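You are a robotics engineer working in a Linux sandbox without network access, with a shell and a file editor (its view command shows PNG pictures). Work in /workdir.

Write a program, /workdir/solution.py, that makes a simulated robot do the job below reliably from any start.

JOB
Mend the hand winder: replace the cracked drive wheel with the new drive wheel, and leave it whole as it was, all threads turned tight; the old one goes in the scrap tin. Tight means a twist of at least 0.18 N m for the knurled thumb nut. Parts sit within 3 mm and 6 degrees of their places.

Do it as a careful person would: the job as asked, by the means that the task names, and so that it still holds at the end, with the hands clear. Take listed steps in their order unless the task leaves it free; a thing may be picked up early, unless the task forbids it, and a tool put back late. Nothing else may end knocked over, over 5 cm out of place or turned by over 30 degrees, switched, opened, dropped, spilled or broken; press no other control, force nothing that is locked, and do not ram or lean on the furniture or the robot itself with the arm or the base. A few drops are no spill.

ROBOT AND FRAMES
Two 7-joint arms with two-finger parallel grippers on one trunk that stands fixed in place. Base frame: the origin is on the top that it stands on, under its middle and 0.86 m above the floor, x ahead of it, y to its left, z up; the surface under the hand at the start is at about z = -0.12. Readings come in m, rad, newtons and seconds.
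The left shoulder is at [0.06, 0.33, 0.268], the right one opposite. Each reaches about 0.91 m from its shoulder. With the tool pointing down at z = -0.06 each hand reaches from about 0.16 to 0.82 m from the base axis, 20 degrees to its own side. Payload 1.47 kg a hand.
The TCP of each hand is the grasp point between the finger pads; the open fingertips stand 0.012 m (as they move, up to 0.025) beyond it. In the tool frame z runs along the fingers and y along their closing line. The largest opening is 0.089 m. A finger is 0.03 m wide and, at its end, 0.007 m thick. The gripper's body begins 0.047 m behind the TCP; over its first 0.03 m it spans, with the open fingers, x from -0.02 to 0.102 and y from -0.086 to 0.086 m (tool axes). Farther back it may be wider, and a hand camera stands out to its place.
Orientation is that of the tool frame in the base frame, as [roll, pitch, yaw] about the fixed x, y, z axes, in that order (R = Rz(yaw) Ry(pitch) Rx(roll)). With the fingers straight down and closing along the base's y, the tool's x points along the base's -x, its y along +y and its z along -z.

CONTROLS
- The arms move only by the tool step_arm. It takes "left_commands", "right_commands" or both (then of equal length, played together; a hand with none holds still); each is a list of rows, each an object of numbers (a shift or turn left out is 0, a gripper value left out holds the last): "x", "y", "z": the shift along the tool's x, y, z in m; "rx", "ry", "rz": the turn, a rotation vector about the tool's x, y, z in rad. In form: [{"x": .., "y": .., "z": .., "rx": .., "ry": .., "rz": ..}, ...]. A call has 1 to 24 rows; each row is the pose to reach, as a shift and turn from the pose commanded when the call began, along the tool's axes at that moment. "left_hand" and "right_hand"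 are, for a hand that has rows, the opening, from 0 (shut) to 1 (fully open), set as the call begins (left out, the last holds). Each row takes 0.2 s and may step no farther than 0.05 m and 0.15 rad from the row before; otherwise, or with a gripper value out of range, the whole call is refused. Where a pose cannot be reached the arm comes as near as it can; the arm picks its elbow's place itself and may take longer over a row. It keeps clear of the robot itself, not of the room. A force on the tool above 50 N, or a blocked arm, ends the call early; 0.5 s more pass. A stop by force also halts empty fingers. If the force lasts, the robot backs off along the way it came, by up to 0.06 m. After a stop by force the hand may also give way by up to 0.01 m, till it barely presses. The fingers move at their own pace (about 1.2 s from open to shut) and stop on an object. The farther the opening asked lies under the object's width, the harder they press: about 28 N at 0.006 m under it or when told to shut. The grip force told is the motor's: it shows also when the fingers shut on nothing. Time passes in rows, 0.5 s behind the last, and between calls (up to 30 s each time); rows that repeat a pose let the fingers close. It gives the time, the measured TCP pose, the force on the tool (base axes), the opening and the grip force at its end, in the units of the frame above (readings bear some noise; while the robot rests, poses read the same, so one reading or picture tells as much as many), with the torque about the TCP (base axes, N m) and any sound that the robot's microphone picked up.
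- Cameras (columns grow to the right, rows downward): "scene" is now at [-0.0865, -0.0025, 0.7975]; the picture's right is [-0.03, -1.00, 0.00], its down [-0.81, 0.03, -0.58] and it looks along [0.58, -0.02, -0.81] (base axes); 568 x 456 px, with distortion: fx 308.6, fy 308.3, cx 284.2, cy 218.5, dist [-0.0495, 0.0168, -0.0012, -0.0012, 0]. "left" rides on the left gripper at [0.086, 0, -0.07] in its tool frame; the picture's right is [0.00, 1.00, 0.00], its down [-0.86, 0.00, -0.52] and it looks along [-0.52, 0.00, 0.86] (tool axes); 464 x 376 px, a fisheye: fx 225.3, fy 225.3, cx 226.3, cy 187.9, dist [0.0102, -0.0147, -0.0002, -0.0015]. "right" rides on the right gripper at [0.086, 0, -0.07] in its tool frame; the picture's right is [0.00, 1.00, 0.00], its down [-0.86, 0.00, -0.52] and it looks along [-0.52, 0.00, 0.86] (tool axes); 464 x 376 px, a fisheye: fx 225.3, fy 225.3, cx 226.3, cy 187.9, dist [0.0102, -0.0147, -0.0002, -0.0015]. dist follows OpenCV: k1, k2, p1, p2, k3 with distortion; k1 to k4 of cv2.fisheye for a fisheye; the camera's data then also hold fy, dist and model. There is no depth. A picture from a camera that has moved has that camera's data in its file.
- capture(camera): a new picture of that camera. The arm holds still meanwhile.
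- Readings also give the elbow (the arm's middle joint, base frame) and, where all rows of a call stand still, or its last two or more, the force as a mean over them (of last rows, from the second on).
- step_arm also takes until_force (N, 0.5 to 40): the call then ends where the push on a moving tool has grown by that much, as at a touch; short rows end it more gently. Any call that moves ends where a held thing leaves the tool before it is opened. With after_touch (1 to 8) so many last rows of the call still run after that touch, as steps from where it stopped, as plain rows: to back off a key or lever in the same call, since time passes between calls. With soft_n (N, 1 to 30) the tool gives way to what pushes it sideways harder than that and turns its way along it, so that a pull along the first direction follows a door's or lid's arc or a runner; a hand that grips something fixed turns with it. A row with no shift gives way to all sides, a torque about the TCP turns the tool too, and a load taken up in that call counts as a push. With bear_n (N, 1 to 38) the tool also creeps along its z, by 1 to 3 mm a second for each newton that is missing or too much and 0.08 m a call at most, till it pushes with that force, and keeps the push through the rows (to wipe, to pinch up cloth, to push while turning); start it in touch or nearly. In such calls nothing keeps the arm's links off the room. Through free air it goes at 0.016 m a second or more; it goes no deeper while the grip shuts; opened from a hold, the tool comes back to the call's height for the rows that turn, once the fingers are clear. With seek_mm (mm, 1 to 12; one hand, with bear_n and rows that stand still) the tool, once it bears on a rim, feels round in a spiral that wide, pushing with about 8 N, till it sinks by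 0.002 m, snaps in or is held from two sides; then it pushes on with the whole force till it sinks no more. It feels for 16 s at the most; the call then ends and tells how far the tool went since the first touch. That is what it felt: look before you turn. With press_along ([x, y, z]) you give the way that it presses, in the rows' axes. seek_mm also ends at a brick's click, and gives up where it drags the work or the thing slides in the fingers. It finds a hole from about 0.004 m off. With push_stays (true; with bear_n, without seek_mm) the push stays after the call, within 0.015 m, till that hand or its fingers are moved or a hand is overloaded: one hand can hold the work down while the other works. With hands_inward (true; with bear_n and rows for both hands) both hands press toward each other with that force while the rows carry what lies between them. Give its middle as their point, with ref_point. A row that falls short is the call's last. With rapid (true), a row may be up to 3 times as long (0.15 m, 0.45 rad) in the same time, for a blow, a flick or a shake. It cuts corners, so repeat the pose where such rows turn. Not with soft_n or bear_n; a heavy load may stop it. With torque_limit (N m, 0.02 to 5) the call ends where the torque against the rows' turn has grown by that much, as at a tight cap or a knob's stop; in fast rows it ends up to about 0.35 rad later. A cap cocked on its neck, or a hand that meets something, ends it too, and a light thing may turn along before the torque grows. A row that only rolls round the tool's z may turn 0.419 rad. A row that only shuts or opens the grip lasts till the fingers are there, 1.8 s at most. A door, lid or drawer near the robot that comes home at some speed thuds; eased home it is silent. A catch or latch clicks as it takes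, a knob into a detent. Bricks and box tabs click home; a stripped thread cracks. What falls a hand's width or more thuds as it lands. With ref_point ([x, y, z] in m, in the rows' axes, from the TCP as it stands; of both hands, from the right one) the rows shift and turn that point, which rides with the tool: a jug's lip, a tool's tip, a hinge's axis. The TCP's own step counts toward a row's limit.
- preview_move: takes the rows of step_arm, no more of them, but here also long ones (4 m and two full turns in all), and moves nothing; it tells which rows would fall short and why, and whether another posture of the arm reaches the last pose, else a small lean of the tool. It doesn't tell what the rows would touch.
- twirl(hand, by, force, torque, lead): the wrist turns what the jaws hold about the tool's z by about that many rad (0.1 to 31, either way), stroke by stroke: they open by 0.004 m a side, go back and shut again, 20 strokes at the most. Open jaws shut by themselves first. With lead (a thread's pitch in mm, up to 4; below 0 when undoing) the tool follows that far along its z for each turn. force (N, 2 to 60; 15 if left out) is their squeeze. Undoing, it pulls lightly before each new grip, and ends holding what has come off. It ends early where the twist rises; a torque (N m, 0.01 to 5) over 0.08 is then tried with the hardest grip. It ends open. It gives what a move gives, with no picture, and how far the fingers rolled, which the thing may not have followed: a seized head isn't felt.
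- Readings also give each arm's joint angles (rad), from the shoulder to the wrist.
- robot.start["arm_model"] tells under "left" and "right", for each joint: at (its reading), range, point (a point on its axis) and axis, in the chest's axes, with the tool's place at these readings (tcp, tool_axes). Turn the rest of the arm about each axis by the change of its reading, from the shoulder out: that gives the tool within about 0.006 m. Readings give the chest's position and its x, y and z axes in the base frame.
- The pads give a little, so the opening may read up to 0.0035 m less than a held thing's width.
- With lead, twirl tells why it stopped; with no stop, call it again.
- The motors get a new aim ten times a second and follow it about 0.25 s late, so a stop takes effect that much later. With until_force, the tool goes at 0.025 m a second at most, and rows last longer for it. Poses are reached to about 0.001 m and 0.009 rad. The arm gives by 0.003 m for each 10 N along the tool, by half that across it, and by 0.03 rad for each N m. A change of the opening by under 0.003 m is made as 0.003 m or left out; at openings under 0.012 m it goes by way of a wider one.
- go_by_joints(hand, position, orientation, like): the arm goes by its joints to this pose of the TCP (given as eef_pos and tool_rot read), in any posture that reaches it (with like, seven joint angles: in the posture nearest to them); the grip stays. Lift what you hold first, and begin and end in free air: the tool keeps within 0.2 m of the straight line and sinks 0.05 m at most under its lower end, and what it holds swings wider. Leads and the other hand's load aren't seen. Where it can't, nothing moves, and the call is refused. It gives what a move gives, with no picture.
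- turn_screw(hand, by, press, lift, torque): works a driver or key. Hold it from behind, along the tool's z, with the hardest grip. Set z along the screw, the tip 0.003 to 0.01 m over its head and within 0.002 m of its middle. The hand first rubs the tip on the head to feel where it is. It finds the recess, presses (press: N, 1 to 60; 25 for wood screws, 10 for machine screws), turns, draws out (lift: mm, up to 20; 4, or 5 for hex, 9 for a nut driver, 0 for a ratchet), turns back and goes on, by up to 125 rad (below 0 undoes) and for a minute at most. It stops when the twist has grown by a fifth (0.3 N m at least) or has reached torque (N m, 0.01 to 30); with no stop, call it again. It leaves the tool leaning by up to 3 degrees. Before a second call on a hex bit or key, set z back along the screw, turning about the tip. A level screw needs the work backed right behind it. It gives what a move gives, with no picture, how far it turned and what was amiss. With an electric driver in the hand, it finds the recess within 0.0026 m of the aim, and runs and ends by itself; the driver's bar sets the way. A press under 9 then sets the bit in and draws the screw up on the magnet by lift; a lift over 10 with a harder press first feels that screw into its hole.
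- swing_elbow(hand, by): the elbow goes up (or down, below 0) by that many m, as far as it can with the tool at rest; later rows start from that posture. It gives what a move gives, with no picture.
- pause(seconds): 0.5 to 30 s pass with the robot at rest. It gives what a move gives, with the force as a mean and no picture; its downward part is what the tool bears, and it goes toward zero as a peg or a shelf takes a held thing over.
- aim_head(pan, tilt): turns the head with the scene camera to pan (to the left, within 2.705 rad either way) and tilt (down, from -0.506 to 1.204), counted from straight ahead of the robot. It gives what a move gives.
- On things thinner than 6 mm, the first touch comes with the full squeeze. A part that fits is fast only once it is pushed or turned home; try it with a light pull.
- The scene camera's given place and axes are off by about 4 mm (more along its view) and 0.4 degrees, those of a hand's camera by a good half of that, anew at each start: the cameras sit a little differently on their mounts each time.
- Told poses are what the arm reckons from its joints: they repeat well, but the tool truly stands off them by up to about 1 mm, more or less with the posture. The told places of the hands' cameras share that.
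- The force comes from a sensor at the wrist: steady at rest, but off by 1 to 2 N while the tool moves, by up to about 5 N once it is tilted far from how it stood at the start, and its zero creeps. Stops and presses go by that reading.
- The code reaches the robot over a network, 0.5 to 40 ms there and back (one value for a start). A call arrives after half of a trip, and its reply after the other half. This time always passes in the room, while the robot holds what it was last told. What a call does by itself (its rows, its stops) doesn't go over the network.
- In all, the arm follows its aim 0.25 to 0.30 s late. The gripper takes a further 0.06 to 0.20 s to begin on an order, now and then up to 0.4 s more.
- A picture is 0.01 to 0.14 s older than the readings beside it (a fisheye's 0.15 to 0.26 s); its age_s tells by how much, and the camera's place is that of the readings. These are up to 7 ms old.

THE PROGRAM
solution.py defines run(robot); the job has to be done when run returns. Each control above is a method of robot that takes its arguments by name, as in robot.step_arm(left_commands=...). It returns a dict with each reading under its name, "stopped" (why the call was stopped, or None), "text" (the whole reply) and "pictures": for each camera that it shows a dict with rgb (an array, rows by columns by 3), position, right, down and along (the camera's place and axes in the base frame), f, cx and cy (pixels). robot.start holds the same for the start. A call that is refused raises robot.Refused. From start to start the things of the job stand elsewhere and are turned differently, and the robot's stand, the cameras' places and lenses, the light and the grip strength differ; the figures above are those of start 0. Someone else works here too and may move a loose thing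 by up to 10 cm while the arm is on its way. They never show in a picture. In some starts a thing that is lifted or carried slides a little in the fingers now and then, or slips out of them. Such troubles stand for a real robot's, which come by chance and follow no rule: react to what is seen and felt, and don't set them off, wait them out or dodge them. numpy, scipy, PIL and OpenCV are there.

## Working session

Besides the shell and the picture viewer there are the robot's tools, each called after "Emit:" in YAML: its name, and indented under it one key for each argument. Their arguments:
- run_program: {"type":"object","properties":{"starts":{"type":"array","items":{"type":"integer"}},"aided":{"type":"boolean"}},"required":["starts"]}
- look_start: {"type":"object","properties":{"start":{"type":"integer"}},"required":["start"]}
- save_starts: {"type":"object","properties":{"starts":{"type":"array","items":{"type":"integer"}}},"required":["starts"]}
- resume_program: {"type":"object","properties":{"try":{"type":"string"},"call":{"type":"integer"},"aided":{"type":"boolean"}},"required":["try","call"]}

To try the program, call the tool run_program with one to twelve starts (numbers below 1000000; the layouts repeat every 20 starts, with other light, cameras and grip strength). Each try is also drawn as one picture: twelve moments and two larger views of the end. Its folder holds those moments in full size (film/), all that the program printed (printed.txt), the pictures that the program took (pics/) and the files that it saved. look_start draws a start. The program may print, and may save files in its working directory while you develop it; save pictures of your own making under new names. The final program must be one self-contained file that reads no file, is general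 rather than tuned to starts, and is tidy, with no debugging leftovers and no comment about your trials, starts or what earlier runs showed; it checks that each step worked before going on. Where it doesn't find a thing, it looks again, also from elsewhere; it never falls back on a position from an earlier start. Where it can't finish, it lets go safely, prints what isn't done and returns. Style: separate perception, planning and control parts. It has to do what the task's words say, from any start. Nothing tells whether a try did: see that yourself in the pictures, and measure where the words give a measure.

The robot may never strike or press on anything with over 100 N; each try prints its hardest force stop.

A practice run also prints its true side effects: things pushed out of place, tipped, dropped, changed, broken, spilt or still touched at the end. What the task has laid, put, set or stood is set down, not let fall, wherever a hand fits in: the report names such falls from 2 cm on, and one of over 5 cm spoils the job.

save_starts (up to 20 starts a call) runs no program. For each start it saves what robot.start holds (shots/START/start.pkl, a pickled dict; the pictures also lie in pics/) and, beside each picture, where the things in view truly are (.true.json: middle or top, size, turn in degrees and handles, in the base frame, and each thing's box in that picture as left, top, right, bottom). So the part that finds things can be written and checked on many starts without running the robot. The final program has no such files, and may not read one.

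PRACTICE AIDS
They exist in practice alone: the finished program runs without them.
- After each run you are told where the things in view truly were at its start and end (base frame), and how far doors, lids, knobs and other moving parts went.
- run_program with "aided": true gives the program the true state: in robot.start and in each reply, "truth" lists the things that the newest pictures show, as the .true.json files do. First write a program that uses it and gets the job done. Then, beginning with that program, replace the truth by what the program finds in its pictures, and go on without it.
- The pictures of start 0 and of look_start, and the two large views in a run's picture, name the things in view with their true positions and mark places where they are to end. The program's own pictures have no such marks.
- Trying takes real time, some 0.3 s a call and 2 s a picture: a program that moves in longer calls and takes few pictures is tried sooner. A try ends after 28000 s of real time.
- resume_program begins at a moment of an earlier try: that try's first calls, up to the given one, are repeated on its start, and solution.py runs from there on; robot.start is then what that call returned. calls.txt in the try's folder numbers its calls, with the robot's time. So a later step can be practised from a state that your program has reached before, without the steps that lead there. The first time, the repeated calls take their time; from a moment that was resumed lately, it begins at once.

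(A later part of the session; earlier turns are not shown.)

```bash
cd /workdir && cat src/i_job.py
```

```text
# ======================================================================================
# The job
# ======================================================================================

CRUISE = 0.36          # above the board; clears the leaflet that stands beside it
LEAD = 0.001 / (2 * np.pi)    # how far a nut rises for each rad that it is undone
ON_THREAD = 0.006      # how far above its seat a nut comes off its thread
TIGHT = 0.28           # the twist aimed at, with a margin over the 0.18 N m asked


def at_height(pose, z, way=UP):
    return shifted(pose, way * (z - pose[2, 3]) / way[2])


class Job:
    def __init__(self, robot):
        self.robot, self.bench = robot, Bench()
        readings = dict(robot.start)
        self.arms = [Arm(robot, readings, side) for side in ("left", "right")]
        self.arm = None    # the one at work; the other rests aside
        self.cruise = max(arm.pose[2, 3] for arm in self.arms) + 0.1

    def steps(self):
        core, crank, nut_a, nut_b, plate, old, new = self.bench.parts.values()
        return [("find the winder and the things beside it", self.survey, None),
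                *[(f"take off the {p.name}", self.take_off, p) for p in (core, crank, nut_a, nut_b, plate)],
                (f"put the {old.name} in the scrap tin", self.scrap, old),
                *[(f"put on the {p.name}", self.put_on, p) for p in (new, plate, nut_a, nut_b, crank, core)]]

    # ---- getting about

    def rest(self, arm):
        """Lift an arm and draw it aside, out of the head's view of the board."""
        if arm is self.arm and self.bench.board is not None:
            place = turning_place(self.bench, arm.pose, frame(arm.shoulder))
            self.go_over(hand_down(place, bearing(arm.shoulder, hand_down(place, 0))))
        arm.move(at_height(arm.pose, self.cruise), gap=FULL_GAP)
        aside = arm.shoulder + [0.3, 0.15 * np.sign(arm.shoulder[1]), 0]
        arm.move(at_height(hand_down(aside, 0), self.cruise))
        arm.raise_elbow()
        self.arm = None

    def use(self, arm):
        """Bring an arm in over the board, and the other one out of its way."""
        if arm is not self.arm:
            if self.arm:
                self.rest(self.arm)
            place = turning_place(self.bench, arm.pose, arm.pose)
            tool = hand_down(place, bearing(arm.shoulder, hand_down(place, 0)))
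            arm.move(at_height(tool, self.cruise))
            self.arm = arm
            arm.raise_elbow()
            self.go_over(tool)
        if arm.mount is None:
            self.calibrate()

    def go_over(self, tool, way=UP, gap=None):
        """Bring the hand, passing over all things, to where it can come down to a pose."""
        arm = self.arm
        height = max(safe_height(self.bench, pose, arm.held) for pose in (arm.pose, tool))
        goal = at_height(tool, height, way)
        if arm.pose[2, 3] < height - 0.003:
            arm.move(at_height(arm.pose, height))
        if abs(roll_at(arm.shoulder, goal) - arm.roll) > 0.6:
            place = [*turning_place(self.bench, arm.pose, goal)[:2], height]
            for pose in (arm.pose, goal):
                arm.move(carried_to(arm.shoulder, pose, place))
        arm.move(goal, gap=gap)
        arm.raise_elbow()

    def choose_arm(self, part, targets=()):
        """Bring in the arm that takes a part best; gives that arm's grip."""
        options = [(best_grip(self.bench, arm.shoulder, part, targets), arm) for arm in self.arms]
        (_, grip), arm = min(options, key=lambda option: option[0][0] + 0.6 * (option[1] is not self.arm))
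        if grip is None:
            raise Trouble(f"no hand can reach the {part.name}")
        self.use(arm)
        return grip

    # ---- looking

    def head_view(self, at=None):
        if at is not None:
            way = at - self.robot.start["pictures"]["scene"]["position"]
            self.robot.aim_head(pan=float(np.arctan2(way[1], way[0])),
                                tilt=float(min(np.arctan2(-way[2], np.hypot(*way[:2])), 1.2)))
        return View(self.robot.capture(camera="scene")["pictures"]["scene"])

    def survey(self, _):
        bench = self.bench
        for arm in self.arms:
            self.rest(arm)
        if not any(bench.spot_winder(self.head_view(np.array([x, y, 0])))
                   for x, y in ((0.45, 0), (0.4, 0.35), (0.4, -0.35), (0.75, 0))):
            raise Trouble("the winder is not in sight")
        overview = self.head_view(bench.winder[:3, 3])
        self.cruise = bench.level + CRUISE
        arm = self.arm = min(self.arms, key=lambda arm: apart(frame(arm.shoulder), bench.winder))
        self.touch_winder()
        if not bench.see_layout(overview):
            raise Trouble("the board, the tin or the new wheel is not in sight")
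        self.use(arm)

    def touch_winder(self):
        """Find the winder from near by, and its exact height by a touch on the core."""
        arm, bench = self.arm, self.bench
        core = bench.parts["core"]
        yaw = min(yaw_of(bench.winder) + circle(2),
                  key=lambda yaw: strain(arm.shoulder, hand_down(bench.winder[:3, 3], yaw)))
        arm.move(at_height(hand_down(bench.winder[:3, 3], yaw), self.cruise))
        arm.raise_elbow()
        for height in (0.25, 0.18):
            arm.move(hand_down(bench.winder[:3, 3] + height * UP, yaw))
            if not bench.range_winder(arm.look()):
                raise Trouble("the hand's camera does not show the winder")
        touch = hand_down(core.pose[:3, 3] + (core.corners[:, 2].max() + fingertip(0)) * UP, yaw)
        arm.move(shifted(touch, 0.03 * UP))
        arm.step([np.zeros(6)], 0)
        if not arm.feel(shifted(touch, -0.015 * UP), 2.5):
            raise Trouble("the winder is not where it was seen")
        bench.move_winder(shifted(bench.winder, (arm.pose[2, 3] - touch[2, 3]) * UP))
        self.cruise = bench.level + CRUISE
        arm.move(shifted(arm.pose, 0.02 * UP))

    def calibrate(self):
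        """Measure how the camera sits on the hand, by looking at the winder from all sides."""
        arm = self.arm
        place = turning_place(self.bench, self.bench.winder, self.bench.winder)
        out = (place - arm.shoulder) * [1, 1, 0]
        place -= unit(out) * max(np.linalg.norm(out) - 0.66, 0)
        self.go_over(hand_down(place, np.arctan2(out[1], out[0])), gap=FULL_GAP)
        views = []
        for roll in (-2.4, -0.8, 0.8, 2.4):
            arm.spin(roll - arm.roll)
            views.append(arm.look())
        arm.spin(-arm.roll)
        arm.mount = self.bench.calibrate(views)
        if arm.mount is None:
            raise Trouble("the hand's camera does not show the winder")

    def find(self, part):
        """Look at a part that the hand stands over."""
        bench, view = self.bench, self.arm.look()
        if part.seated and bench.see_winder(view):
            return
        if not part.seated and bench.see_part(view, part):
            return
        self.rest(self.arm)
        view = self.head_view(bench.board[:3, 3])
        bench.spot_part(view, part)
        raise Trouble(f"the {part.name} is not where it was")

    # ---- handling

    def take(self, part, targets=()):
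        """Grip a part where it is and lift it clear."""
        for _ in range(4):
            grip = self.choose_arm(part, targets)
            expected = part.pose
            self.go_over(expected @ grip, expected[:3, 2], part.width + 2 * ROOM_A_SIDE)
            self.find(part)
            if np.abs(apply(part.pose, part.corners) - apply(expected, part.corners)).max() < 0.012:
                break
        else:
            raise Trouble(f"the {part.name} does not stay in one place")
        arm, axis = self.arm, part.pose[:3, 2]
        tool = part.pose @ grip
        arm.move(at_height(tool, arm.pose[2, 3], axis))
        if arm.feel(shifted(tool, 0.006 * axis)) or arm.feel(tool):
            raise Trouble(f"the fingers met something on their way to the {part.name}")
        arm.shut_on(part)
        part.in_hand = inverse(arm.pose) @ part.pose
        part.in_hand[1, 3] = 0
        if part.seated and part.solids is NUT:
            self.unscrew(part)
        self.bench.see_grip(arm.look(), part)
        start, arm.held = arm.pose, part
        if arm.feel(shifted(start, (part.rim + 0.003) * axis), part.pull) or arm.load > 8:
            arm.feel(start)
            raise Trouble(f"the {part.name} does not come free")
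        part.seated = False

    def check_grip(self, view):
        part = self.arm.held
        if not self.bench.see_slide(view, part):
            raise Trouble(f"the {part.name} has shifted in the fingers")

    def let_go(self):
        arm, part = self.arm, self.arm.held
        arm.open(part.width + 2 * ROOM_A_SIDE)
        arm.move(at_height(arm.pose, safe_height(self.bench, arm.pose)))

    def set_down(self, pose):
        """Lower the held part, which is right above a pose, till it stands there."""
        arm, part = self.arm, self.arm.held
        tool = pose @ inverse(part.in_hand)
        touched = arm.feel(shifted(tool, 0.005 * UP)) or arm.feel(shifted(tool, -0.006 * UP), 3)
        if not touched or part.pose[2, 3] > pose[2, 3] + 0.004:
            raise Trouble(f"the {part.name} did not come to stand where it should")
        part.pose = at_height(part.pose, pose[2, 3])
        self.let_go()

    def park(self):
        """Stand the held part on a free place of the board."""
        arm, bench, part = self.arm, self.bench, self.arm.held
        spot = parking_spot(bench, arm.shoulder, part)
        if spot is None:
            raise Trouble(f"there is no room for the {part.name}")
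        self.go_over(spot @ inverse(part.in_hand))
        self.check_grip(arm.look())
        self.set_down(spot)
        self.find(part)

    def take_off(self, part):
        if part.seated:
            self.take(part)
            self.park()

    def peek(self, targets, see):
        """Hold the part beside its target so that both show; gives the target as seen."""
        arm, part = self.arm, self.arm.held
        aside = frame((0, 0.045, 0) if part.solids is PLATE else (-0.04, 0, 0))
        for _ in range(4):
            poses = targets()
            cost, expected = best_pose(self.bench, arm.shoulder, part, inverse(part.in_hand), poses)
            if not np.isfinite(cost):
                raise Trouble(f"the hand cannot bring the {part.name} to its place")
            self.go_over(expected @ inverse(part.in_hand) @ aside)
            view = arm.look()
            self.check_grip(view)
            if not see(view):
                raise Trouble(f"the place of the {part.name} is not in sight")
            target = min(targets(), key=lambda pose: abs(wrap(yaw_of(pose) - yaw_of(expected))))
            if apart(target, expected) < 0.012 and abs(wrap(yaw_of(target) - yaw_of(expected))) < 0.15:
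                self.go_over(target @ inverse(part.in_hand))
                return target
        raise Trouble(f"the place of the {part.name} keeps moving")

    def scrap(self, part):
        bench = self.bench
        self.take(part, tin_poses(bench))
        self.set_down(self.peek(lambda: tin_poses(bench), bench.see_tin))

    def put_on(self, part):
        bench = self.bench
        self.take_off(part)
        self.take(part, seat_poses(bench, part))
        seat = self.peek(lambda: seat_poses(bench, part, self.arm.shoulder), bench.see_winder)
        snaps = self.arm.snaps
        self.insert(part, seat)
        part.seat = inverse(bench.winder) @ seat
        part.seated = True
        if part.solids is NUT:
            self.screw_on(part)
        self.arm.held = part
        self.let_go()
        if part.solids is CRANK:
            self.press_home(part)
            if self.arm.snaps == snaps:
                raise Trouble(f"the {part.name} did not snap home")
        view = self.arm.look()
        height = bench.height_over_seat(view, part) if bench.see_winder(view) else None
        if height is None or height > 0.003:
            raise Trouble(f"the {part.name} is not seen to sit on its place")

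    def insert(self, part, seat):
        """Lower a held part over its shaft or studs, feeling round if it meets their tops."""
        arm = self.arm
        nut = part.solids is NUT
        home = ON_THREAD + 0.0015 if nut else 0.0025
        for miss in insertion_trials(part):
            tool = nudged(seat, miss, arm.pose) @ inverse(part.in_hand)
            for over in (0.008, 0.0045, 0.0015):
                arm.feel(shifted(tool, (part.rim + over) * UP))
            arm.feel(shifted(tool, -0.005 * UP), 3 if nut else 9)
            if part.pose[2, 3] - seat[2, 3] < home:
                return
            arm.feel(shifted(tool, (part.rim + 0.008) * UP), 15)
            self.check_grip(arm.look())
        raise Trouble(f"the {part.name} does not go on")

    def press_home(self, crank):
        """Push on the crank's hub with shut fingers."""
        arm = self.arm
        tool = min(crank_presses(crank), key=lambda tool: abs(roll_at(arm.shoulder, tool) - arm.roll))
        self.go_over(tool)
        arm.step([np.zeros(6)], 0)
        arm.feel(shifted(tool, 0.005 * UP))
        arm.feel(shifted(tool, -0.016 * UP), 30)
        arm.feel(shifted(tool, 0.02 * UP), 10)
        self.go_over(tool, gap=FULL_GAP)

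    # ---- the thumb nuts

    def nut_height(self, nut):
        """How far above its seat the hand is set to hold a nut."""
        return (self.arm.pose @ nut.in_hand - self.bench.winder @ nut.seat)[2, 3]

    def stroke(self, roll, **options):
        """Turn a gripped nut till the wrist has this roll, following its thread."""
        angle = roll - self.arm.roll
        return self.arm.spin(angle, LEAD * angle, **options)

    def regrip(self, nut, roll):
        """Let go of a nut on its stud, roll the wrist back and take the nut again."""
        arm, height = self.arm, self.nut_height(nut)
        arm.open(nut.width + 0.008)
        arm.spin(roll - arm.roll, np.clip(height, 0, ON_THREAD) - height)
        arm.shut_on(nut)

    def unscrew(self, nut):
        """Undo a gripped nut till a light pull shows that it is off its thread."""
        arm = self.arm
        for _ in range(14):
            self.stroke(FULL_ROLL)
            if self.nut_height(nut) > ON_THREAD - 0.0008:
                if not arm.move(shifted(arm.pose, 0.004 * UP), 0.001, until_force=3):
                    return
            self.regrip(nut, -FULL_ROLL)
        raise Trouble(f"the {nut.name} does not come off")

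    def screw_on(self, nut):
        """Run a nut that is held on its stud down the thread, and tighten it."""
        arm = self.arm
        arm.step([(0, 0, 0.001, 0, 0, 0)])
        for _ in range(14):
            if self.stroke(-FULL_ROLL, torque_limit=0.08) and arm.tighten(TIGHT):
                return
            self.regrip(nut, FULL_ROLL)
        raise Trouble(f"the {nut.name} does not get tight")

    # ---- when something has gone wrong

    def recover(self):
        """Get the hand free and clear, with nothing in it."""
        arm = self.arm
        if arm is None:
            return
        if arm.held and not arm.held.seated:
            self.park()
        else:
            arm.open(min(arm.gap + 0.015, FULL_GAP))
            arm.move(at_height(arm.pose, max(arm.pose[2, 3], safe_height(self.bench, arm.pose))))


def run(robot):
    job = Job(robot)
    steps = job.steps()
    failures = 0
    while steps and failures < 4:
        what, action, part = steps[0]
        try:
            if failures:
                job.recover()
            action(part)
            steps, failures = steps[1:], 0
        except (Trouble, robot.Refused) as trouble:
            print(f"Trouble as I tried to {what}: {trouble}")
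            failures += 1
    try:
        if steps:
            job.recover()
        if job.arm:
            job.rest(job.arm)
    except (Trouble, robot.Refused) as trouble:
        print(f"The hand could not be cleared: {trouble}")
    print("Not done: " + "; ".join(step[0] for step in steps) if steps else "The winder is mended.")
```

```bash
cd /workdir && cat src/c_cam.py src/d_fit.py src/dc.py
```

```text
# ======================================================================================
# Perception
# ======================================================================================

def ramp(value, low, high):
    return np.clip((value - low) / (high - low), 0, 1)


class View:
    """One picture, with its lens and the pose of the camera that took it."""

    def __init__(self, picture, tool=None, gap=None):
        self.rgb = picture["rgb"].astype(np.float32)
        self.focal = np.array([picture["f"], picture.get("fy", picture["f"])])
        self.middle = np.array([picture["cx"], picture["cy"]])
        self.dist = np.array(picture.get("dist", np.zeros(5)), float)
        self.fisheye = picture.get("model") == "fisheye"
        axes = np.column_stack([picture[k] for k in ("right", "down", "along")])
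        self.told = frame(picture["position"], turn(rotvec(axes)))
        self.pose, self.tool, self.gap = self.told, tool, gap

    def remount(self, mount):
        """Correct a hand camera's pose by its mount's error: a shift and turn in tool axes."""
        self.pose = nudged(self.told, mount, self.tool)
        return self

    @property
    def eye(self):
        return self.pose[:3, 3]

    def project(self, points):
        local = (np.asarray(points) - self.eye) @ self.pose[:3, :3]
        if self.fisheye:
            off_axis = np.maximum(np.linalg.norm(local[..., :2], axis=-1), 1e-9)
            angle = np.arctan2(off_axis, local[..., 2])
            bent = angle * np.polyval([*self.dist[3::-1], 1], angle ** 2)
            return local[..., :2] * (bent / off_axis)[..., None] * self.focal + self.middle
        x, y = (np.clip(local[..., k] / np.maximum(local[..., 2], 1e-6), -2, 2) for k in (0, 1))
        k1, k2, p1, p2, k3 = self.dist
        r2 = x * x + y * y
        scale = np.polyval([k3, k2, k1, 1], r2)
        return np.stack([x * scale + 2 * p1 * x * y + p2 * (r2 + 2 * x * x),
                         y * scale + 2 * p2 * x * y + p1 * (r2 + 2 * y * y)], -1) * self.focal + self.middle

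    def rays(self, pixels):
        flat = (np.asarray(pixels, float).reshape(-1, 2) - self.middle) / self.focal
        if self.fisheye:
            bent = np.maximum(np.linalg.norm(flat, axis=1), 1e-9)
            angle = bent
            for _ in range(4):
                angle = bent / np.polyval([*self.dist[3::-1], 1], angle ** 2)
            local = np.c_[flat * (np.sin(angle) / bent)[:, None], np.cos(angle)]
        else:
            flat = cv2.undistortPoints(flat[:, None], np.eye(3), self.dist)[:, 0]
            local = unit(np.c_[flat, np.ones(len(flat))])
        return local @ self.pose[:3, :3].T

    def on_level(self, pixels, z):
        rays = self.rays(pixels)
        return self.eye + rays * ((z - self.eye[2]) / np.minimum(rays[:, 2], -1e-3))[:, None]

    def shows(self, pixels):
        """Which pixels lie well inside the picture, and off the gripper's own body."""
        rows, columns = self.rgb.shape[:2]
        inside = np.all((pixels > 4) & (pixels < [columns - 5, rows - 5]), axis=-1)
        if self.fisheye:
            flat = (pixels - self.middle) / self.focal
            inside &= (np.linalg.norm(flat, axis=-1) < 0.98) & (flat[..., 1] < 0.53)
        return inside

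    def fingers(self):
        """The hand's own fingers, as bodies that hide things from its camera."""
        return [] if self.tool is None else [Body(finger_solids(self.gap), self.tool)]

    def sample(self, image, pixels):
        """The image's values at pixel places given in an array of any shape."""
        places = np.moveaxis(pixels[..., ::-1], -1, 0)
        planes = np.moveaxis(np.atleast_3d(image), -1, 0)
        return np.stack([ndimage.map_coordinates(p, places, order=1, mode="nearest") for p in planes], -1)

    @cached_property
    def likeness(self):
        """For each of the parts' colours, how like it each pixel is (0 to 1)."""
        red, green, blue = np.moveaxis(np.log(cv2.GaussianBlur(self.rgb, (0, 0), 0.7) + 8), -1, 0)
        warm, yellow = red - green, green - blue
        for within in (0.25, 0.15, 0.1):    # take the light's own cast from what is nearly grey
            plain = (np.hypot(warm, yellow) < within) & (green > 4.3) & (red < 5.53)
            if plain.sum() > 500:
                warm, yellow = warm - np.median(warm[plain]), yellow - np.median(yellow[plain])
        grey = ramp(np.hypot(warm, yellow), 0.38, 0.2)
        return {"blue": ramp(-warm - yellow, 0.15, 0.35) * ramp(yellow, -0.55, -0.35),
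                "red": ramp(warm, 0.32, 0.55),
                "brass": ramp(yellow - warm, 0.08, 0.28) * ramp(yellow, 0.15, 0.35),
                "brown": ramp(warm, 0.12, 0.3),
                "dark": grey * ramp(green - np.percentile(green, 70), -0.25, -0.6),
                "cream": grey * (0.5 + 0.5 * ramp(yellow, 0.02, 0.055)),
                "grey": grey}

    @cached_property
    def edges(self):
        """For each of eight directions, how clear an edge across it lies near each pixel."""
        smooth = np.sqrt(cv2.GaussianBlur(self.rgb, (0, 0), 0.8))
        down, right = np.gradient(smooth, axis=(0, 1))
        maps = []
        for angle in np.arange(8) * np.pi / 8:
            across = np.linalg.norm(np.cos(angle) * right + np.sin(angle) * down, axis=2)
            along = np.linalg.norm(np.cos(angle) * down - np.sin(angle) * right, axis=2)
            maps.append(cv2.GaussianBlur(ramp(across - along, 0.05, 0.5), (0, 0), 0.8))
        return np.array(maps)

    @cached_property
    def rough_edges(self):
        """The same for a coarse search, with each edge spread over a few pixels."""
        return ndimage.gaussian_filter(ndimage.maximum_filter(self.edges, (1, 3, 3)), (0, 1.5, 1.5))


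@dataclass
class Body:
    """Rigidly joined solids at a pose, which a fit may change by about `slack`."""
    solids: list
    pose: np.ndarray
    slack: tuple = None    # shifts along and turns about its own axes; None if it only hides
    support: float = 0.0   # share of its outline that the last fit found in the pictures

    @property
    def top(self):
        return max(apply(self.pose, [*s.at, z])[2] for s in self.solids for z in (s.bottom, s.top))

    def beside(self, points):
        """How far each point lies outside the body's footprint."""
        local = apply(inverse(self.pose), points)
        return np.min([solid.beside(local) for solid in self.solids], axis=0)

    def distance(self, points):
        local = apply(inverse(self.pose), points)
        return np.min([solid.distance(local) for solid in self.solids], axis=0)


def outline_seen(view, body, others, creases=False):
    """A body's unhidden outline: points and normals in its frame, and the solid of each."""
    eye = apply(inverse(body.pose), view.eye)
    contours = [solid.contour(eye, creases) for solid in body.solids]
    points, normals = (np.vstack(part) for part in zip(*contours))
    owner = np.repeat(np.arange(len(contours)), [len(c[0]) for c in contours])
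    sight = apply(body.pose, points + 0.0005 * normals) - view.eye
    distance = np.linalg.norm(sight, axis=1)
    seen = view.shows(view.project(view.eye + sight))
    for other in [body, *others, *view.fingers()]:
        eye, rays = apply(inverse(other.pose), view.eye), unit(sight) @ other.pose[:3, :3]
        for k, solid in enumerate(other.solids):
            own = (owner == k) & (other is body and not solid.holes)
            seen &= own | (solid.hit(eye, rays) > distance - 0.002)
    return points[seen], normals[seen], owner[seen]


def in_picture(view, pose, points, normals):
    """Outline points as pixels, with the direction across the outline in the picture."""
    pixels = view.project(apply(pose, points))
    return pixels, unit(view.project(apply(pose, points + 0.0002 * normals)) - pixels)


def nearest_edges(view, pixels, across, reach):
    """For each pixel the offset to the likeliest colour edge across it, and its clearness."""
    step = 0.5
    offsets = np.arange(-reach - 2, reach + 2.1, step)
    profile = view.sample(view.rgb, pixels[:, None] + offsets[:, None] * across[:, None])
    slope = np.linalg.norm(ndimage.gaussian_filter1d(profile, 1.2, axis=1, order=1), axis=2) / step
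    before, here, after = slope[:, :-2], slope[:, 1:-1], slope[:, 2:]
    peak = (here >= before) & (here > after) & (np.abs(offsets[1:-1]) <= reach)
    merit = peak * np.sqrt(here) * np.exp(-(offsets[1:-1] / reach) ** 2)
    best = np.arange(len(pixels)), merit.argmax(axis=1)
    between = 0.5 * (before - after)[best] / np.minimum((before - 2 * here + after)[best], -1e-6)
    clearness = peak[best] * np.clip((here[best] - 4) / 16, 0, 1)
    offset = offsets[1:-1][best[1]] + step * np.clip(between, -1, 1)
    # A bright side glows a little into a dark one.
    inner, outer = (view.sample(view.rgb, pixels + (offset + k)[:, None] * across).mean(axis=1)
                    for k in (-2, 2))
    return offset - 0.45 * (inner - outer) / (inner + outer + 20), clearness


def edge_offsets(view, body, others, reach):
    """Outline points in the base frame, how a shift of each shows, and where its edge lies."""
    points, normals, _ = outline_seen(view, body, others)
    pixels, across = in_picture(view, body.pose, points, normals)
    points = apply(body.pose, points)
    effect = np.stack([np.sum((view.project(points + 1e-5 * axis) - pixels) * across, axis=1) / 1e-5
                       for axis in np.eye(3)], axis=1)
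    return (points, effect, *nearest_edges(view, pixels, across, reach))


def effect_of_step(levers, effect, axes):
    """How points' edges move with a shift along and a turn about the axes of a pose."""
    return np.c_[effect @ axes[:3, :3], np.cross(levers, effect) @ axes[:3, :3]]


MOUNT_SLACK = np.array([0.003] * 3 + [0.004] * 3)


def fit(views, bodies, reaches=(5, 4, 3, 2, 2), mount=None):
    """Move the bodies till their outlines lie on the pictures' edges.

    With `mount` the error of the camera's mount is fitted too, in place.
    """
    free = [b for b in bodies if b.slack is not None]
    slack = np.maximum(np.concatenate([b.slack for b in free] + [MOUNT_SLACK]), 1e-7)
    change = np.concatenate([np.zeros(6 * len(free)), np.zeros(6) if mount is None else mount])
    for reach in reaches:
        rows, offsets, clearness, owner = [], [], [], []
        for view in views:
            for k, body in enumerate(free):
                points, effect, offset, clear = edge_offsets(
                    view, body, [b for b in bodies if b is not body], reach)
                row = np.zeros((len(points), len(slack)))
                row[:, 6 * k:6 * k + 6] = effect_of_step(points - body.pose[:3, 3], effect, body.pose)
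                if mount is not None:
                    row[:, -6:] = -effect_of_step(points - view.eye, effect, view.tool)
                for pile, more in zip((rows, offsets, clearness, owner),
                                      (row, offset, clear, np.full(len(points), k))):
                    pile.append(more)
        rows, offsets, clearness, owner = map(np.concatenate, (rows, offsets, clearness, owner))
        step = np.zeros(len(slack))
        for width in (reach, reach / 2, reach / 4):
            weight = 0.5 * clearness / (1 + ((offsets - rows @ step) / width) ** 2) ** 2
            step = np.linalg.solve((rows.T * weight) @ rows + np.diag(slack ** -2),
                                   (rows.T * weight) @ offsets - change / slack ** 2)
        change += step
        found = (clearness > 0.2) & (np.abs(offsets - rows @ step) < 1.0)
        for k, body in enumerate(free):
            body.pose = nudged(body.pose, step[6 * k:6 * k + 6], body.pose)
            body.support = found[owner == k].sum() / max(np.sum(owner == k), 15)
        if mount is not None:
            mount += step[-6:]
            for view in views:
                view.remount(mount)
import numpy as np, pickle
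from scipy.spatial.transform import Rotation as Rot
def rz(a): return Rot.from_euler('z',a).as_matrix()
def ry(a): return Rot.from_euler('y',a).as_matrix()
def wrap(a): return (a+np.pi)%(2*np.pi)-np.pi
FLIP=np.diag([1.,-1,-1])
def down(yaw,pitch=0): return rz(yaw)@FLIP@ry(pitch)
LOG=[]
class Arm:
    def __init__(s,robot,hand,st):
        s.r=robot;s.h=hand;s.st=st; s.sync()
        m=robot.start['arm_model'][hand]
        s.sh=np.array(m['point'][0])+robot.start['chest position']; s.sg=np.sign(m['axis'][6][2])
    def sync(s): s.cp=s.p;s.cR=s.R
    def upd(s,r): s.st.update(r); return s.st
    def g(s,k): return s.st[s.h+'_'+k]
    @property
    def p(s): return np.array(s.g('eef_pos'))
    @property
    def R(s): return Rot.from_euler('xyz',s.g('tool_rot')).as_matrix()
    @property
    def rho(s): return s.sg*s.g('joint angles')[6]
    def az(s,p): return np.arctan2(p[1]-s.sh[1],p[0]-s.sh[0])
    def play(s,poses,grip=None,**kw):
        for i in range(0,len(poses),24):
            ch=poses[i:i+24]
            rows=[dict(zip(['x','y','z','rx','ry','rz'],map(float,np.r_[s.cR.T@(p-s.cp),Rot.from_matrix(s.cR.T@R).as_rotvec()]))) for p,R in ch]
            a={s.h+'_commands':rows}
            if grip is not None: a[s.h+'_hand']=float(min(1,grip/0.0888))
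            r=s.upd(s.r.step_arm(**a,**kw))
            s.cp,s.cR=ch[-1]
            if r['stopped']:
                s.sync()
                if 'as was asked' not in r['stopped']: print('STOP',s.h,r['time'],r['stopped'])
                return r
        return r
    def line(s,p0,R0,p,R,step=0.04,turn=None):
        if turn is None: turn=0
        rv=Rot.from_matrix(R0.T@rz(-turn)@R).as_rotvec()
        n=max(1,int(np.ceil(max(np.linalg.norm(p-p0)/step,(np.linalg.norm(rv)+abs(turn))/0.14))))
        return [(p0+(p-p0)*k/n,rz(turn*k/n)@R0@Rot.from_rotvec(rv*k/n).as_matrix()) for k in range(1,n+1)]
    def go(s,p,R=None,step=0.04,hold=0,**kw):
        p=np.array(p,float); R=s.cR if R is None else R
        return s.play(s.line(s.cp,s.cR,p,R,step)+[(p,R)]*hold,**kw)
    def roll(s,a,hold=0,**kw):
        n=int(np.ceil(abs(a)/0.41))
        po=[(s.cp,s.cR@rz(a*k/n)) for k in range(1,n+1)]
        return s.play(po+po[-1:]*hold,**kw)
    def travel(s,p,R,z,**kw):
        p=np.array(p,float)
        if s.cp[2]<z-0.002: s.go([*s.cp[:2],z])
        yaw=np.arctan2(R[1,0],R[0,0]); y0=np.arctan2(s.cR[1,0],s.cR[0,0])
        rho=wrap(yaw-s.az(p)); want=rho-s.rho+wrap(s.az(p)-s.az(s.cp)); turn=want+wrap(yaw-y0-want)
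        if abs(rho-s.rho)>0.7 and abs(turn)>0.7 and s.cR[2,2]<-0.99:
            s.roll(-(rho-s.rho))
            y1=np.arctan2(s.cR[1,0],s.cR[0,0]); turn=wrap(yaw-y1)
        top=np.array([*p[:2],max(z,p[2])])
        return s.play(s.line(s.cp,s.cR,top,R,turn=turn)+s.line(top,R,p,R)+[(p,R)],**kw)
    def grip(s,gap): return s.play([(s.cp,s.cR)],grip=gap)
    def cap(s,name,cam=None):
        r=s.upd(s.r.capture(camera=cam or s.h)); c=cam or s.h
        LOG.append(dict(name=name,cam=c,pic=r['pictures'][c],p=s.p,R=s.R,gap=s.g('finger_gap'),truth=r.get('truth'),time=r['time'],cp=s.cp))
        for t in r.get('truth',[]):
            if 'centre' in t and 'size' in t: s.st.setdefault('T',{})[t['name']]=t
        return r
def run(robot):
    try: main(robot)
    finally: pickle.dump(LOG,open('log.pkl','wb'))
def main(robot):
    st=dict(robot.start); st['T']={t['name']:t for t in st['truth'] if 'centre' in t and 'size' in t}; T=st['T']
    L=Arm(robot,'left',st);Rr=Arm(robot,'right',st)
    W=np.array(T['winder base']['centre']); z0=T['winder base']['foot_top_z'][0]; sg=np.sign(W[1])
    U=np.array([0,sg,0.]); V=np.array([-sg,0,0.]); O=np.array([*W[:2],z0]); Z=np.array([0,0,1.])
    A,B=(L,Rr) if sg>0 else (Rr,L)
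    def rest(a,first=False):
        s=1 if a.h=='left' else -1
        a.travel([0.36,s*0.48,z0+0.36],down(-s*np.pi/2),z0+0.36 if first else z0+0.3)
    rest(L,True);rest(Rr,True)
    A.cap('scene0','scene')
    d=O-[-0.087,0,0.8]; robot.aim_head(pan=float(np.arctan2(d[1],d[0])),tilt=float(min(1.2,np.arctan2(-d[2],np.hypot(d[0],d[1])))))
    A.cap('scene1','scene')
    yaw=np.arctan2(-U[1],-U[0]); R=down(yaw)
    def calib(a,tag):
        a.travel(O+Z*0.22,R,z0+0.3); a.cap(tag+'_hi')
        a.go(O+Z*0.145,hold=1); a.cap(tag+'_0')
        r0=a.rho; done=0
        for k,rho in enumerate([-2.4,-0.8,0.8,2.4]):
            a.roll(-(rho-a.rho),hold=1); a.cap(f'{tag}_r{k}')
        a.roll(-(r0-a.rho)); a.go(O+Z*0.145,R)
    calib(A,'calA')
    core=O-U*0.0285
    A.go(core+Z*0.16,grip=0.0,hold=5); A.cap('shut'); A.go(core+Z*0.145); r=A.go(core+Z*0.13,step=0.001,until_force=2); print('touch core',A.p-O,A.g('contact_force'))
    def fine(a,p,tag):
        for k in range(3):
            e=a.p-p; print('   fine',tag,k,np.round(e*1e3,1))
            if k<2: a.go(a.cp-e*(1.0 if tag[0]=='c' else 0.6))
    def pick(a,name,p,R,h,w,tag):
        a.travel(p+Z*(h+0.06),R,z0+0.15,grip=w+0.02); a.cap(tag+'_look')
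        t=T[name]; q=np.array([*t['centre'][:2],p[2]])
        if np.linalg.norm(q-p)>0.004: print('MOVED',name,q-p,t['tilt']); p=q; a.go(p+Z*(h+0.06),hold=1); a.cap(tag+'_look2')
        a.go(p+Z*h,hold=1); fine(a,p+Z*h,tag); a.cap(tag+'_at'); a.grip(0); a.cap(tag+'_grip')
        print('gripped',tag,a.g('finger_gap'),a.g('grip_force'),a.g('contact_force')); rel(a,name)
        a.go(a.cp+Z*0.03,step=0.01); a.go([*a.cp[:2],z0+0.15]); a.cap(tag+'_up'); rel(a,name)
    def rel(a,name):
        t=T[name]; print('    rel',name,np.round(a.R.T@(np.array(t['centre'])-a.p)*1e3,1),t['yaw'],t['tilt'],a.g('finger_gap'),st['time'])
    def put(a,name,p,R,h,w,tag):
        a.travel(p+Z*(h+0.012),R,z0+0.15); a.cap(tag+'_over'); rel(a,name)
        a.go(p+Z*(h-0.006),step=0.003,until_force=3); print('put',tag,np.round(a.p-p-Z*h,4)); a.grip(w+0.02); a.go([*a.cp[:2],z0+0.15],hold=1); a.cap(tag+'_left')
    s1=O+U*0.25+V*0.03; s2=O+U*0.17+V*0.03
    A.go(core+Z*0.16,grip=0.05)
    pick(A,'winding core',core+Z*0.05,R,0.048,0.029,'core'); put(A,'winding core',s1,R,0.048,0.029,'core')
    pick(A,'hand crank',O+U*0.0285+Z*0.05,R,0.024,0.054,'krank'); put(A,'hand crank',s2,R,0.024,0.054,'krank')
    for k,s in enumerate([1,-1]):
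        A.travel(O+U*0.09*s+Z*0.12,R,z0+0.12,grip=0.04); A.cap(f'nut{k}_look'); A.go(O+U*0.09*s+Z*0.077,hold=1); A.cap(f'nut{k}_at')
    A.go(A.cp+Z*0.06)
    pick(A,'hand crank',s2,R,0.024,0.054,'krank2'); put(A,'hand crank',s2+V*0.02,R,0.024,0.054,'krank2')
    pick(A,'winding core',s1,R,0.048,0.029,'core2'); put(A,'winding core',s1+V*0.02,R,0.048,0.029,'core2')
    A.go(A.cp+Z*0.05,grip=0.09); rest(A)
    calib(B,'calB')
    tin=np.array([*T['scrap tin']['centre'][:2],z0])
    B.travel(tin+Z*0.15,R,z0+0.15); B.cap('tin')
    w=np.array([*T['drive wheel']['centre'][:2],z0]); dist=np.linalg.norm((w-B.sh)[:2]); print('wheel dist',dist)
    Rw=down(B.az(w),0.25) if dist>0.66 else down(B.az(w))
    print('tool z',Rw[:,2])
    pick(B,'drive wheel',w,Rw,0.050,0.03,'wheel'); put(B,'drive wheel',O-U*0.19+V*0.03,Rw,0.050,0.03,'wheel')
    rest(B); A.cap('scene2','scene')
```

```bash
cd /workdir && cat src/e_find.py src/f_bench.py
```

```text
def match(view, body, others, shifts=np.zeros((1, 3)), rough=False, creases=False):
    """For each shift of the body, how well its edges and colours match (0 to 1)."""
    points, normals, owner = outline_seen(view, body, others, creases)
    if len(points) < 20:
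        return np.zeros(len(shifts))
    some = np.linspace(0, len(points) - 1, min(len(points), 70)).astype(int)
    points, owner = points[some], owner[some]
    _, across = in_picture(view, body.pose, points, normals[some])
    pixels = view.project(apply(body.pose, points) + shifts[:, None])
    last = np.array(view.rgb.shape[1::-1]) - 1
    (columns, rows), (inner_columns, inner_rows) = (
        np.moveaxis(np.clip(np.rint(p), 0, last).astype(int), -1, 0)
        for p in (pixels, pixels - (2.5 if view.fisheye else 1.5) * across))
    direction = np.rint(np.arctan2(across[:, 1], across[:, 0]) * 8 / np.pi).astype(int) % 8
    colour = np.empty(rows.shape)
    for k in set(owner):
        on = owner == k
        colour[:, on] = view.likeness[body.solids[k].colour][inner_rows[:, on], inner_columns[:, on]]
    edge = (view.rough_edges if rough else view.edges)[direction, rows, columns]
    return np.mean(view.shows(pixels) * (0.15 + 0.85 * colour) * (0.2 + 0.8 * edge), axis=1)


def search(view, solids, guesses, radius, others=(), likely=None):
    """The best match of the solids within `radius` of any guessed pose: (score, pose).

    `likely` weighs places, from 0 to 1.
    """
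    best = 0.0, guesses[0]
    for guess in guesses:
        distance = np.linalg.norm(guess[:3, 3] - view.eye)
        cell = min(radius, 0.08 * distance)
        shifts = lattice(cell, 1.5 * distance / view.focal[0])
        for centre in lattice(radius - 0.01 * cell, 2 * cell):
            pose = shifted(guess, centre)
            weights = likely(pose[:3, 3] + shifts) if likely else 1.0
            if np.max(weights) > best[0]:
                scores = weights * match(view, Body(solids, pose), others, shifts)
                if scores.max() > best[0]:
                    best = scores.max(), shifted(pose, shifts[scores.argmax()])
    return best


def turned(pose, angles):
    """The pose turned in place about the vertical by each of the angles."""
    return [frame(pose[:3, 3], turn(UP * angle) @ pose[:3, :3]) for angle in angles]


def find_winder(view, solids):
    """The whole winder anywhere within the arms' reach, found by its blue base."""
    count, labels = cv2.connectedComponents((view.likeness["blue"] > 0.5).astype(np.uint8))
    sizes = np.bincount(labels.ravel())
    found = []
    for label in [k for k in np.argsort(-sizes) if k > 0 and sizes[k] > 40][:12]:
        pixels = np.argwhere(labels == label)[:, ::-1]
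        guesses = []
        for level in np.arange(-0.35, 0.25, 0.05):
            points = view.on_level(pixels, level + 0.01)
            way = np.linalg.svd(points - points.mean(axis=0), full_matrices=False)[2][0]
            if 0.12 < np.ptp(points @ way) < 0.28 and np.linalg.norm(points.mean(axis=0)) < 1.0:
                guess = upright(points.mean(axis=0) - 0.01 * UP, np.arctan2(way[1], way[0]))
                guesses += turned(guess, [k + side for k in (-0.12, 0, 0.12) for side in (0, np.pi)])
        if guesses:
            body = Body(solids, search(view, solids, guesses, 0.06)[1], (0.03, 0.03, 0.05, 0, 0, 0.2))
            fit([view], [body], (3, 3, 2, 2, 2))
            found.append((match(view, body, ())[0], body.pose))
    return max(found, key=lambda f: f[0], default=(0.0, None))


LOOKING = 0.15         # how high over the board the hand looks round
CELL = 0.004           # of the grid on which a fallen part is sought


def colour_hulls(views, colours, known, places):
    """For each colour, how well the views agree that something unknown of it fills each place."""
    hulls = dict.fromkeys(colours, 0.0)
    for view in views:
        shape = view.rgb[::2, ::2].shape[:2]
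        rays = view.rays(2 * np.indices(shape).reshape(2, -1).T[:, ::-1])
        pixels = view.project(places)
        at = tuple(np.clip(np.rint(pixels[..., 1 - k] / 2), 0, shape[k] - 1).astype(int) for k in (0, 1))
        depths = dict.fromkeys(view.likeness, np.full(len(rays), np.inf))
        for body in known + view.fingers():
            eye, turned_rays = apply(inverse(body.pose), view.eye), rays @ body.pose[:3, :3]
            for solid in body.solids:
                depths[solid.colour] = np.minimum(depths[solid.colour], solid.hit(eye, turned_rays))
        nearest = np.min(list(depths.values()), axis=0).reshape(shape)
        in_sight = view.shows(pixels) & (nearest[at] > np.linalg.norm(places - view.eye, axis=-1))
        for colour in colours:
            taken = ndimage.binary_dilation(np.isfinite(depths[colour]).reshape(shape))
            vote = np.where(in_sight & ~taken[at], view.likeness[colour][::2, ::2][at], 0.5)
            hulls[colour] = hulls[colour] + vote / len(views)
    return hulls


def lies(part):
    """Turns that cover the ways in which a part may lie."""
    if part.solids is PLATE:
        return [turn(yaw * UP) @ turn([0, pitch, 0]) @ turn([roll, 0, 0]) for yaw in circle(72)[:36]
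                for pitch in np.linspace(-0.6, 0.6, 7) for roll in circle(16)[:8] - np.pi / 2]
    return [turn(tilt * np.array([np.cos(way), np.sin(way), 0])) @ turn(spin * UP)
            for tilt in np.linspace(0, np.pi, 13) for way in circle(max(round(24 * np.sin(tilt)), 1))
            for spin in circle(12 if part.solids is CRANK else 1)]


def fallen_guesses(views, part, known, likely):
    """Poses below the views in which a part fills the hulls of its colours, best first."""
    shape = np.array([126, 126, 40])
    corner = views[0].tool[:3, 3] - [0.25, 0.25, LOOKING + 0.02]
    places = corner + CELL * np.moveaxis(np.indices(shape), 0, -1)
    hulls = {colour: hull * likely(places) for colour, hull in
             colour_hulls(views, {s.colour for s in part.solids}, known, places).items()}
    seeds = np.argsort(-ndimage.uniform_filter(hulls[part.trunk.colour], 3), axis=None)[:3000]
    probes = [(hulls[s.colour], points - part.middle, weight)
              for s in part.solids for points, weight in zip(s.probes(), (1, -0.3))]
    guesses = []
    for axes in lies(part):
        fill = 0
        for hull, points, weight in probes:
            steps = np.rint(points @ axes.T / CELL).astype(int) @ [shape[1] * shape[2], shape[2], 1]
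            fill += weight * hull.take(seeds + steps[:, None], mode="clip").mean(axis=0)
        middle = places.reshape(-1, 3)[seeds[fill.argmax()]]
        guesses.append((fill.max(), frame(middle - axes @ part.middle, axes)))
    return best_first(guesses)


def hunt(views, part, known, floor, likely):
    """A part that may lie in any way, from views all round: (score, pose).

    `floor` gives the height of the board or the table under points.
    """
    def resting(pose):
        points = apply(pose, part.skin)
        gap = min(np.min(points[:, 2] - floor(points)), *(body.distance(points).min() for body in known))
        return 1 - 0.3 * ramp(abs(gap), 0.001, 0.005)

    def placed(pose):
        shifts = np.vstack([lattice(0.006, 0.003) + z * UP for z in np.linspace(-0.01, 0.01, 5)])
        scores = sum(match(view, Body(part.solids, pose), known, shifts, True, True) for view in views)
        pose = shifted(pose, shifts[scores.argmax()])
        return scores.max() * resting(pose) ** 0.5, pose

    def fitted(pose):
        body = Body(part.solids, pose, (0.004, 0.004, 0.004, 0.15, 0.15, 0.15))
        fit(views, [body, *known], (8, 6, 4, 3, 2, 2))
        score = np.mean([match(view, body, known, creases=True) for view in views])
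        return score * resting(body.pose), body.pose

    poses = best_first(map(placed, fallen_guesses(views, part, known, likely)[:200]))
    poses = best_first(map(fitted, poses[:10]))
    return max(map(fitted, poses[:3]), key=lambda found: found[0])




STANDING = (0.004, 0.004, 0, 0, 0, 0.08)      # slack of a thing that stands on a known level
PLAY = (0.0007, 0.0007, 0, 0, 0, 0.005)       # slack of a part on its seat
LEANING = (0.004, 0.004, 0.003, 0.2, 0.2, 0)  # slack of a wheel that hangs over an edge
GRIPPED = (0.002, 0.002, 0, 0, 0, 0.03)       # slack of a part that the fingers have just shut on
SLIDING = (0.003, 0.003, 0.004, 0.02, 0.02, 0.1)


class Bench:
    """What is known of the things on the bench, kept up to date from pictures."""

    def __init__(self):
        self.parts = winder_parts()
        self.winder = self.board = self.tin = None

    @property
    def level(self):
        return self.winder[2, 3]

    def parts_in(self, *states):
        return [p for p in self.parts.values() if p.state in states]

    def winder_solids(self):
        return BASE + [s for p in self.parts_in(State.SEATED) for s in p.on_seat()]

    def loose_bodies(self, but=None):
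        bodies = [Body(p.solids, p.pose) for p in self.parts_in(State.LOOSE, State.FALLEN, State.SCRAPPED)
                  if p is not but]
        return bodies + ([] if self.tin is None or but is TIN else [Body(TIN, self.tin)])

    def bodies(self, but=None):
        """All that is known to stand on the bench or to be held, but for one thing."""
        return [Body(BASE, self.winder), *self.loose_bodies(but),
                *[Body(p.solids, p.pose) for p in self.parts_in(State.SEATED) if p is not but]]

    def move_winder(self, pose):
        self.winder = pose
        for part in self.parts_in(State.SEATED):
            part.pose = pose @ part.seat

    def off_board(self, points):
        """How far each point lies outside the board's edge; below 0 inside it."""
        return np.max(np.abs(apply(inverse(self.board), points)[..., :2]) - BOARD_HALF, axis=-1)

    def floor(self, points):
        return self.level - BOARD_THICK * (self.off_board(points) > 0)

    def near_board(self, points):
        """How likely each place is for a part; the leaflet beside the board shows parts too."""
        return 1 - 0.5 * ramp(self.off_board(points), 0.025, 0.05)

    def spot_winder(self, view):
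        """Find the winder roughly, from afar."""
        score, pose = find_winder(view, self.winder_solids())
        if score > 0.45:
            self.move_winder(pose)
        return score > 0.45

    def range_winder(self, view):
        """Find the winder's place and height with a hand's camera."""
        solids = self.winder_solids()
        guesses = [guess for z in np.arange(-0.06, 0.061, 0.02)
                   for guess in turned(shifted(self.winder, z * UP), (-0.05, 0, 0.05))]
        body = Body(solids, search(view, solids, guesses, 0.05)[1], (0.01, 0.01, 0.02, 0, 0, 0.1))
        fit([view], [body])
        if body.support > 0.6:
            self.move_winder(body.pose)
        return body.support > 0.6

    def fit_winder(self, views, mount=None):
        """Update the winder, and maybe the error of the camera's mount, from views all round."""
        body = Body(self.winder_solids(), self.winder, STANDING)
        fit(views, [body, *self.loose_bodies()], (10, 8, 6, 5, 4, 3, 2, 2), mount)
        if body.support > 0.65:
            self.move_winder(body.pose)
        return body.support > 0.65

    def see_winder(self, view):
        """Update the winder and the parts on it; False if the picture doesn't show it."""
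        solids, others = self.winder_solids(), self.loose_bodies()
        for angles, radius in (((-0.04, 0, 0.04), 0.008), (circle(60), 0.12)):
            score, pose = search(view, solids, turned(self.winder, angles), radius, others)
            whole = Body(solids, pose, STANDING)
            fit([view], [whole, *others])
            if whole.support > 0.55 and score > 0.3:
                base = Body(BASE, whole.pose, PLAY)
                seated = [Body(p.solids, whole.pose @ p.seat, PLAY) for p in self.parts_in(State.SEATED)]
                fit([view], [base, *seated, *others], (2, 2))
                self.winder = base.pose
                for part, body in zip(self.parts_in(State.SEATED), seated):
                    part.pose = body.pose
                return True
        return False

    def height_over_seat(self, view, part):
        """How far a part stands above its seat; None if it isn't seen about there."""
        others, seat = self.bodies(part), self.winder @ part.seat
        guesses = [shifted(seat, z * UP) for z in np.arange(0, part.rim + 0.002, 0.002)]
        score, pose = search(view, part.solids, guesses, 0.001, others)
        body = Body(part.solids, pose, (0.0005, 0.0005, 0.003, 0, 0, 0.05))
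        fit([view], [body, *others], (3, 2, 2))
        return body.pose[2, 3] - seat[2, 3] if body.support > 0.45 and score > 0.3 else None

    def vacant(self, others):
        """A test for places on or near the board that none of the other things takes up."""
        def test(points):
            clear = np.min([body.beside(points) for body in others], axis=0) > 0.008
            return clear & (self.off_board(points) < 0.1)
        return test

    def see_layout(self, view):
        """Find the board, the tin and the new wheel in a head picture of the known winder."""
        solids = self.winder_solids()
        winder = Body(solids, search(view, solids, [self.winder], 0.03)[1], STANDING)
        fit([view], [winder], (2, 2, 2))
        view.pose = shifted(view.pose, self.winder[:3, 3] - winder.pose[:3, 3])
        board = Body(BOARD, search(view, BOARD, turned(self.winder, circle(120)[:60]), 0.07)[1],
                     (0.02, 0.02, 0, 0, 0, 0.05))
        fit([view], [board], (4, 3, 2, 2))
        if board.support < 0.45:
            return False
        self.board = board.pose
        if not self.spot_tin(view):
            return False
        self.spot_wheel(view, self.parts["new"])
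        return True

    def spot_tin(self, view):
        others = self.bodies(TIN)
        score, pose = search(view, TIN_RIM, turned(self.board, circle(36)[:9]), 0.4, others,
                             lambda points: self.vacant(others)(points) & (self.off_board(points) < 0))
        if score > 0.6:
            self.tin = pose
        return score > 0.6

    def see_tin(self, view):
        others = self.bodies(TIN)
        for angles, radius in (((-0.1, 0, 0.1), 0.015), (circle(48)[:12], 0.13)):
            score, pose = search(view, TIN_RIM, turned(self.tin, angles), radius, others,
                                 self.vacant([Body(BASE, self.winder)]))
            body = Body(TIN_RIM, pose, STANDING)
            fit([view], [body, *others])
            if score > 0.55 and body.support > 0.65:
                self.tin = body.pose
                return True
        return False

    def spot_wheel(self, view, wheel):
        """Find the new wheel roughly, anywhere about the board, in a picture from afar."""
        others = self.bodies(wheel)
        score, pose = search(view, wheel.solids, [self.board], 0.42, others,
                             lambda points: self.vacant(others)(points) * self.near_board(points))
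        if score > 0.35:
            wheel.pose, wheel.state = pose, State.LOOSE

    def standing(self, pose):
        return upright([*pose[:2, 3], self.level], yaw_of(pose))

    def see_part(self, view, part):
        """Update a loose part's pose; False if the picture doesn't show it."""
        others = self.bodies(part)
        angles = circle(60)[:30] - np.pi / 2 if part.solids is PLATE else [0]
        for guesses, radius in (([part.pose], 0.015), (turned(self.standing(part.pose), angles), 0.13)):
            score, pose = search(view, part.solids, guesses, radius, others, self.vacant(others))
            if part.solids is CRANK:
                score, pose = search(view, CRANK, turned(pose, circle(36)), 0.003, others)
            elif part.slim and self.off_board(pose[:3, 3]) > -0.008:
                score, pose = search(view, part.solids, self.edge_stances(pose), 0.02, others)
            body = Body(part.solids, pose, LEANING if lean_of(pose) > 0.1 else STANDING)
            fit([view], [body, *others])
            if score > 0.3 and body.support > 0.5:
                part.pose = body.pose
                return True
        return False

    def edge_stances(self, pose):
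        """How a part may stand about the board's edge: on the board, leaning, or on the table."""
        place, off = pose[:3, 3], self.off_board(pose[:3, 3])
        outward = unit(np.array([self.off_board(place + 0.001 * axis) - off for axis in np.eye(3)]))
        stances = [(0, 0)] * int(off < 0.01) + [(BOARD_THICK, 0)] * int(off > 0.012)
        stances += [(0.002, lean) for lean in (0.22, 0.33, 0.44) if off < 0.035]
        return [frame([*place[:2], self.level - drop], turn(np.cross(UP, outward) * lean))
                for drop, lean in stances]

    def see_round(self, views, held):
        """Check the things below views from all round, and hunt in them for lost parts."""
        self.fit_winder(views)
        lost = self.parts_in(State.LOST)
        for part in self.parts_in(State.LOOSE, State.FALLEN):
            if part is not held and apart(part.pose, views[0].tool) < 0.2:
                body, others = Body(part.solids, part.pose), self.bodies(part)
                if np.mean([match(view, body, others, lattice(0.002, 0.001)) for view in views], 0).max() < 0.5:
                    part.state = State.LOST
                    lost.append(part)
        for part in lost:
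            score, pose = hunt(views, part, self.bodies(part), self.floor, self.near_board)
            if score > 0.5:
                self.note_found(part, pose)

    def note_found(self, part, pose):
        if part.solids is PLATE:    # it looks the same from both sides and from both ends
            flips = [frame(part.middle, axes) @ frame(-part.middle)
                     for axes in map(np.diag, ([1, 1, 1], [1, -1, -1], [-1, 1, -1], [-1, -1, 1]))]
            pose = max((pose @ flip for flip in flips), key=lambda p: p[2, 2] + p[:3, 0] @ part.pose[:3, 0])
        seat, points = self.winder @ part.seat, apply(pose, part.skin)
        room = min(body.beside(points).min() for body in self.bodies(part))
        part.pose, part.state = pose, State.FALLEN
        if lean_of(pose) < 0.2:
            if apart(pose, seat) < 0.003 and pose[2, 3] < seat[2, 3] + 0.0075:
                part.pose, part.state = seat, State.SEATED
            elif pose[2, 3] < self.level + 0.003 and room > 0.015 and self.off_board(points).max() < 0:
                part.pose, part.state = self.standing(pose), State.LOOSE

    def see_held(self, view, part, in_hand, slack):
        """A held part's pose in the tool's frame, starting from a guess; None if it isn't seen."""
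        body = Body(part.solids, view.tool @ in_hand, slack)
        fit([view], [body], (6, 5, 4, 3, 2, 2))
        return inverse(view.tool) @ body.pose if body.support > 0.4 else None

    def see_grip(self, view, part):
        """Note how a part that still stands at its known height sits between the fingers."""
        in_hand = self.see_held(view, part, part.in_hand, GRIPPED)
        part.in_hand = part.in_hand if in_hand is None else in_hand
        part.looks = self.see_held(view, part, part.in_hand, SLIDING)

    def see_slide(self, view, part):
        """Follow a held part that has slid in the fingers since the last picture of it."""
        if part.looks is not None:
            looks = self.see_held(view, part, part.looks, SLIDING)
            if looks is None:
                return False
            change = looks @ inverse(part.looks)
            if np.abs(apply(looks, part.corners) - apply(part.looks, part.corners)).max() > 0.0009:
                part.in_hand, part.looks = change @ part.in_hand, looks
        return True
```

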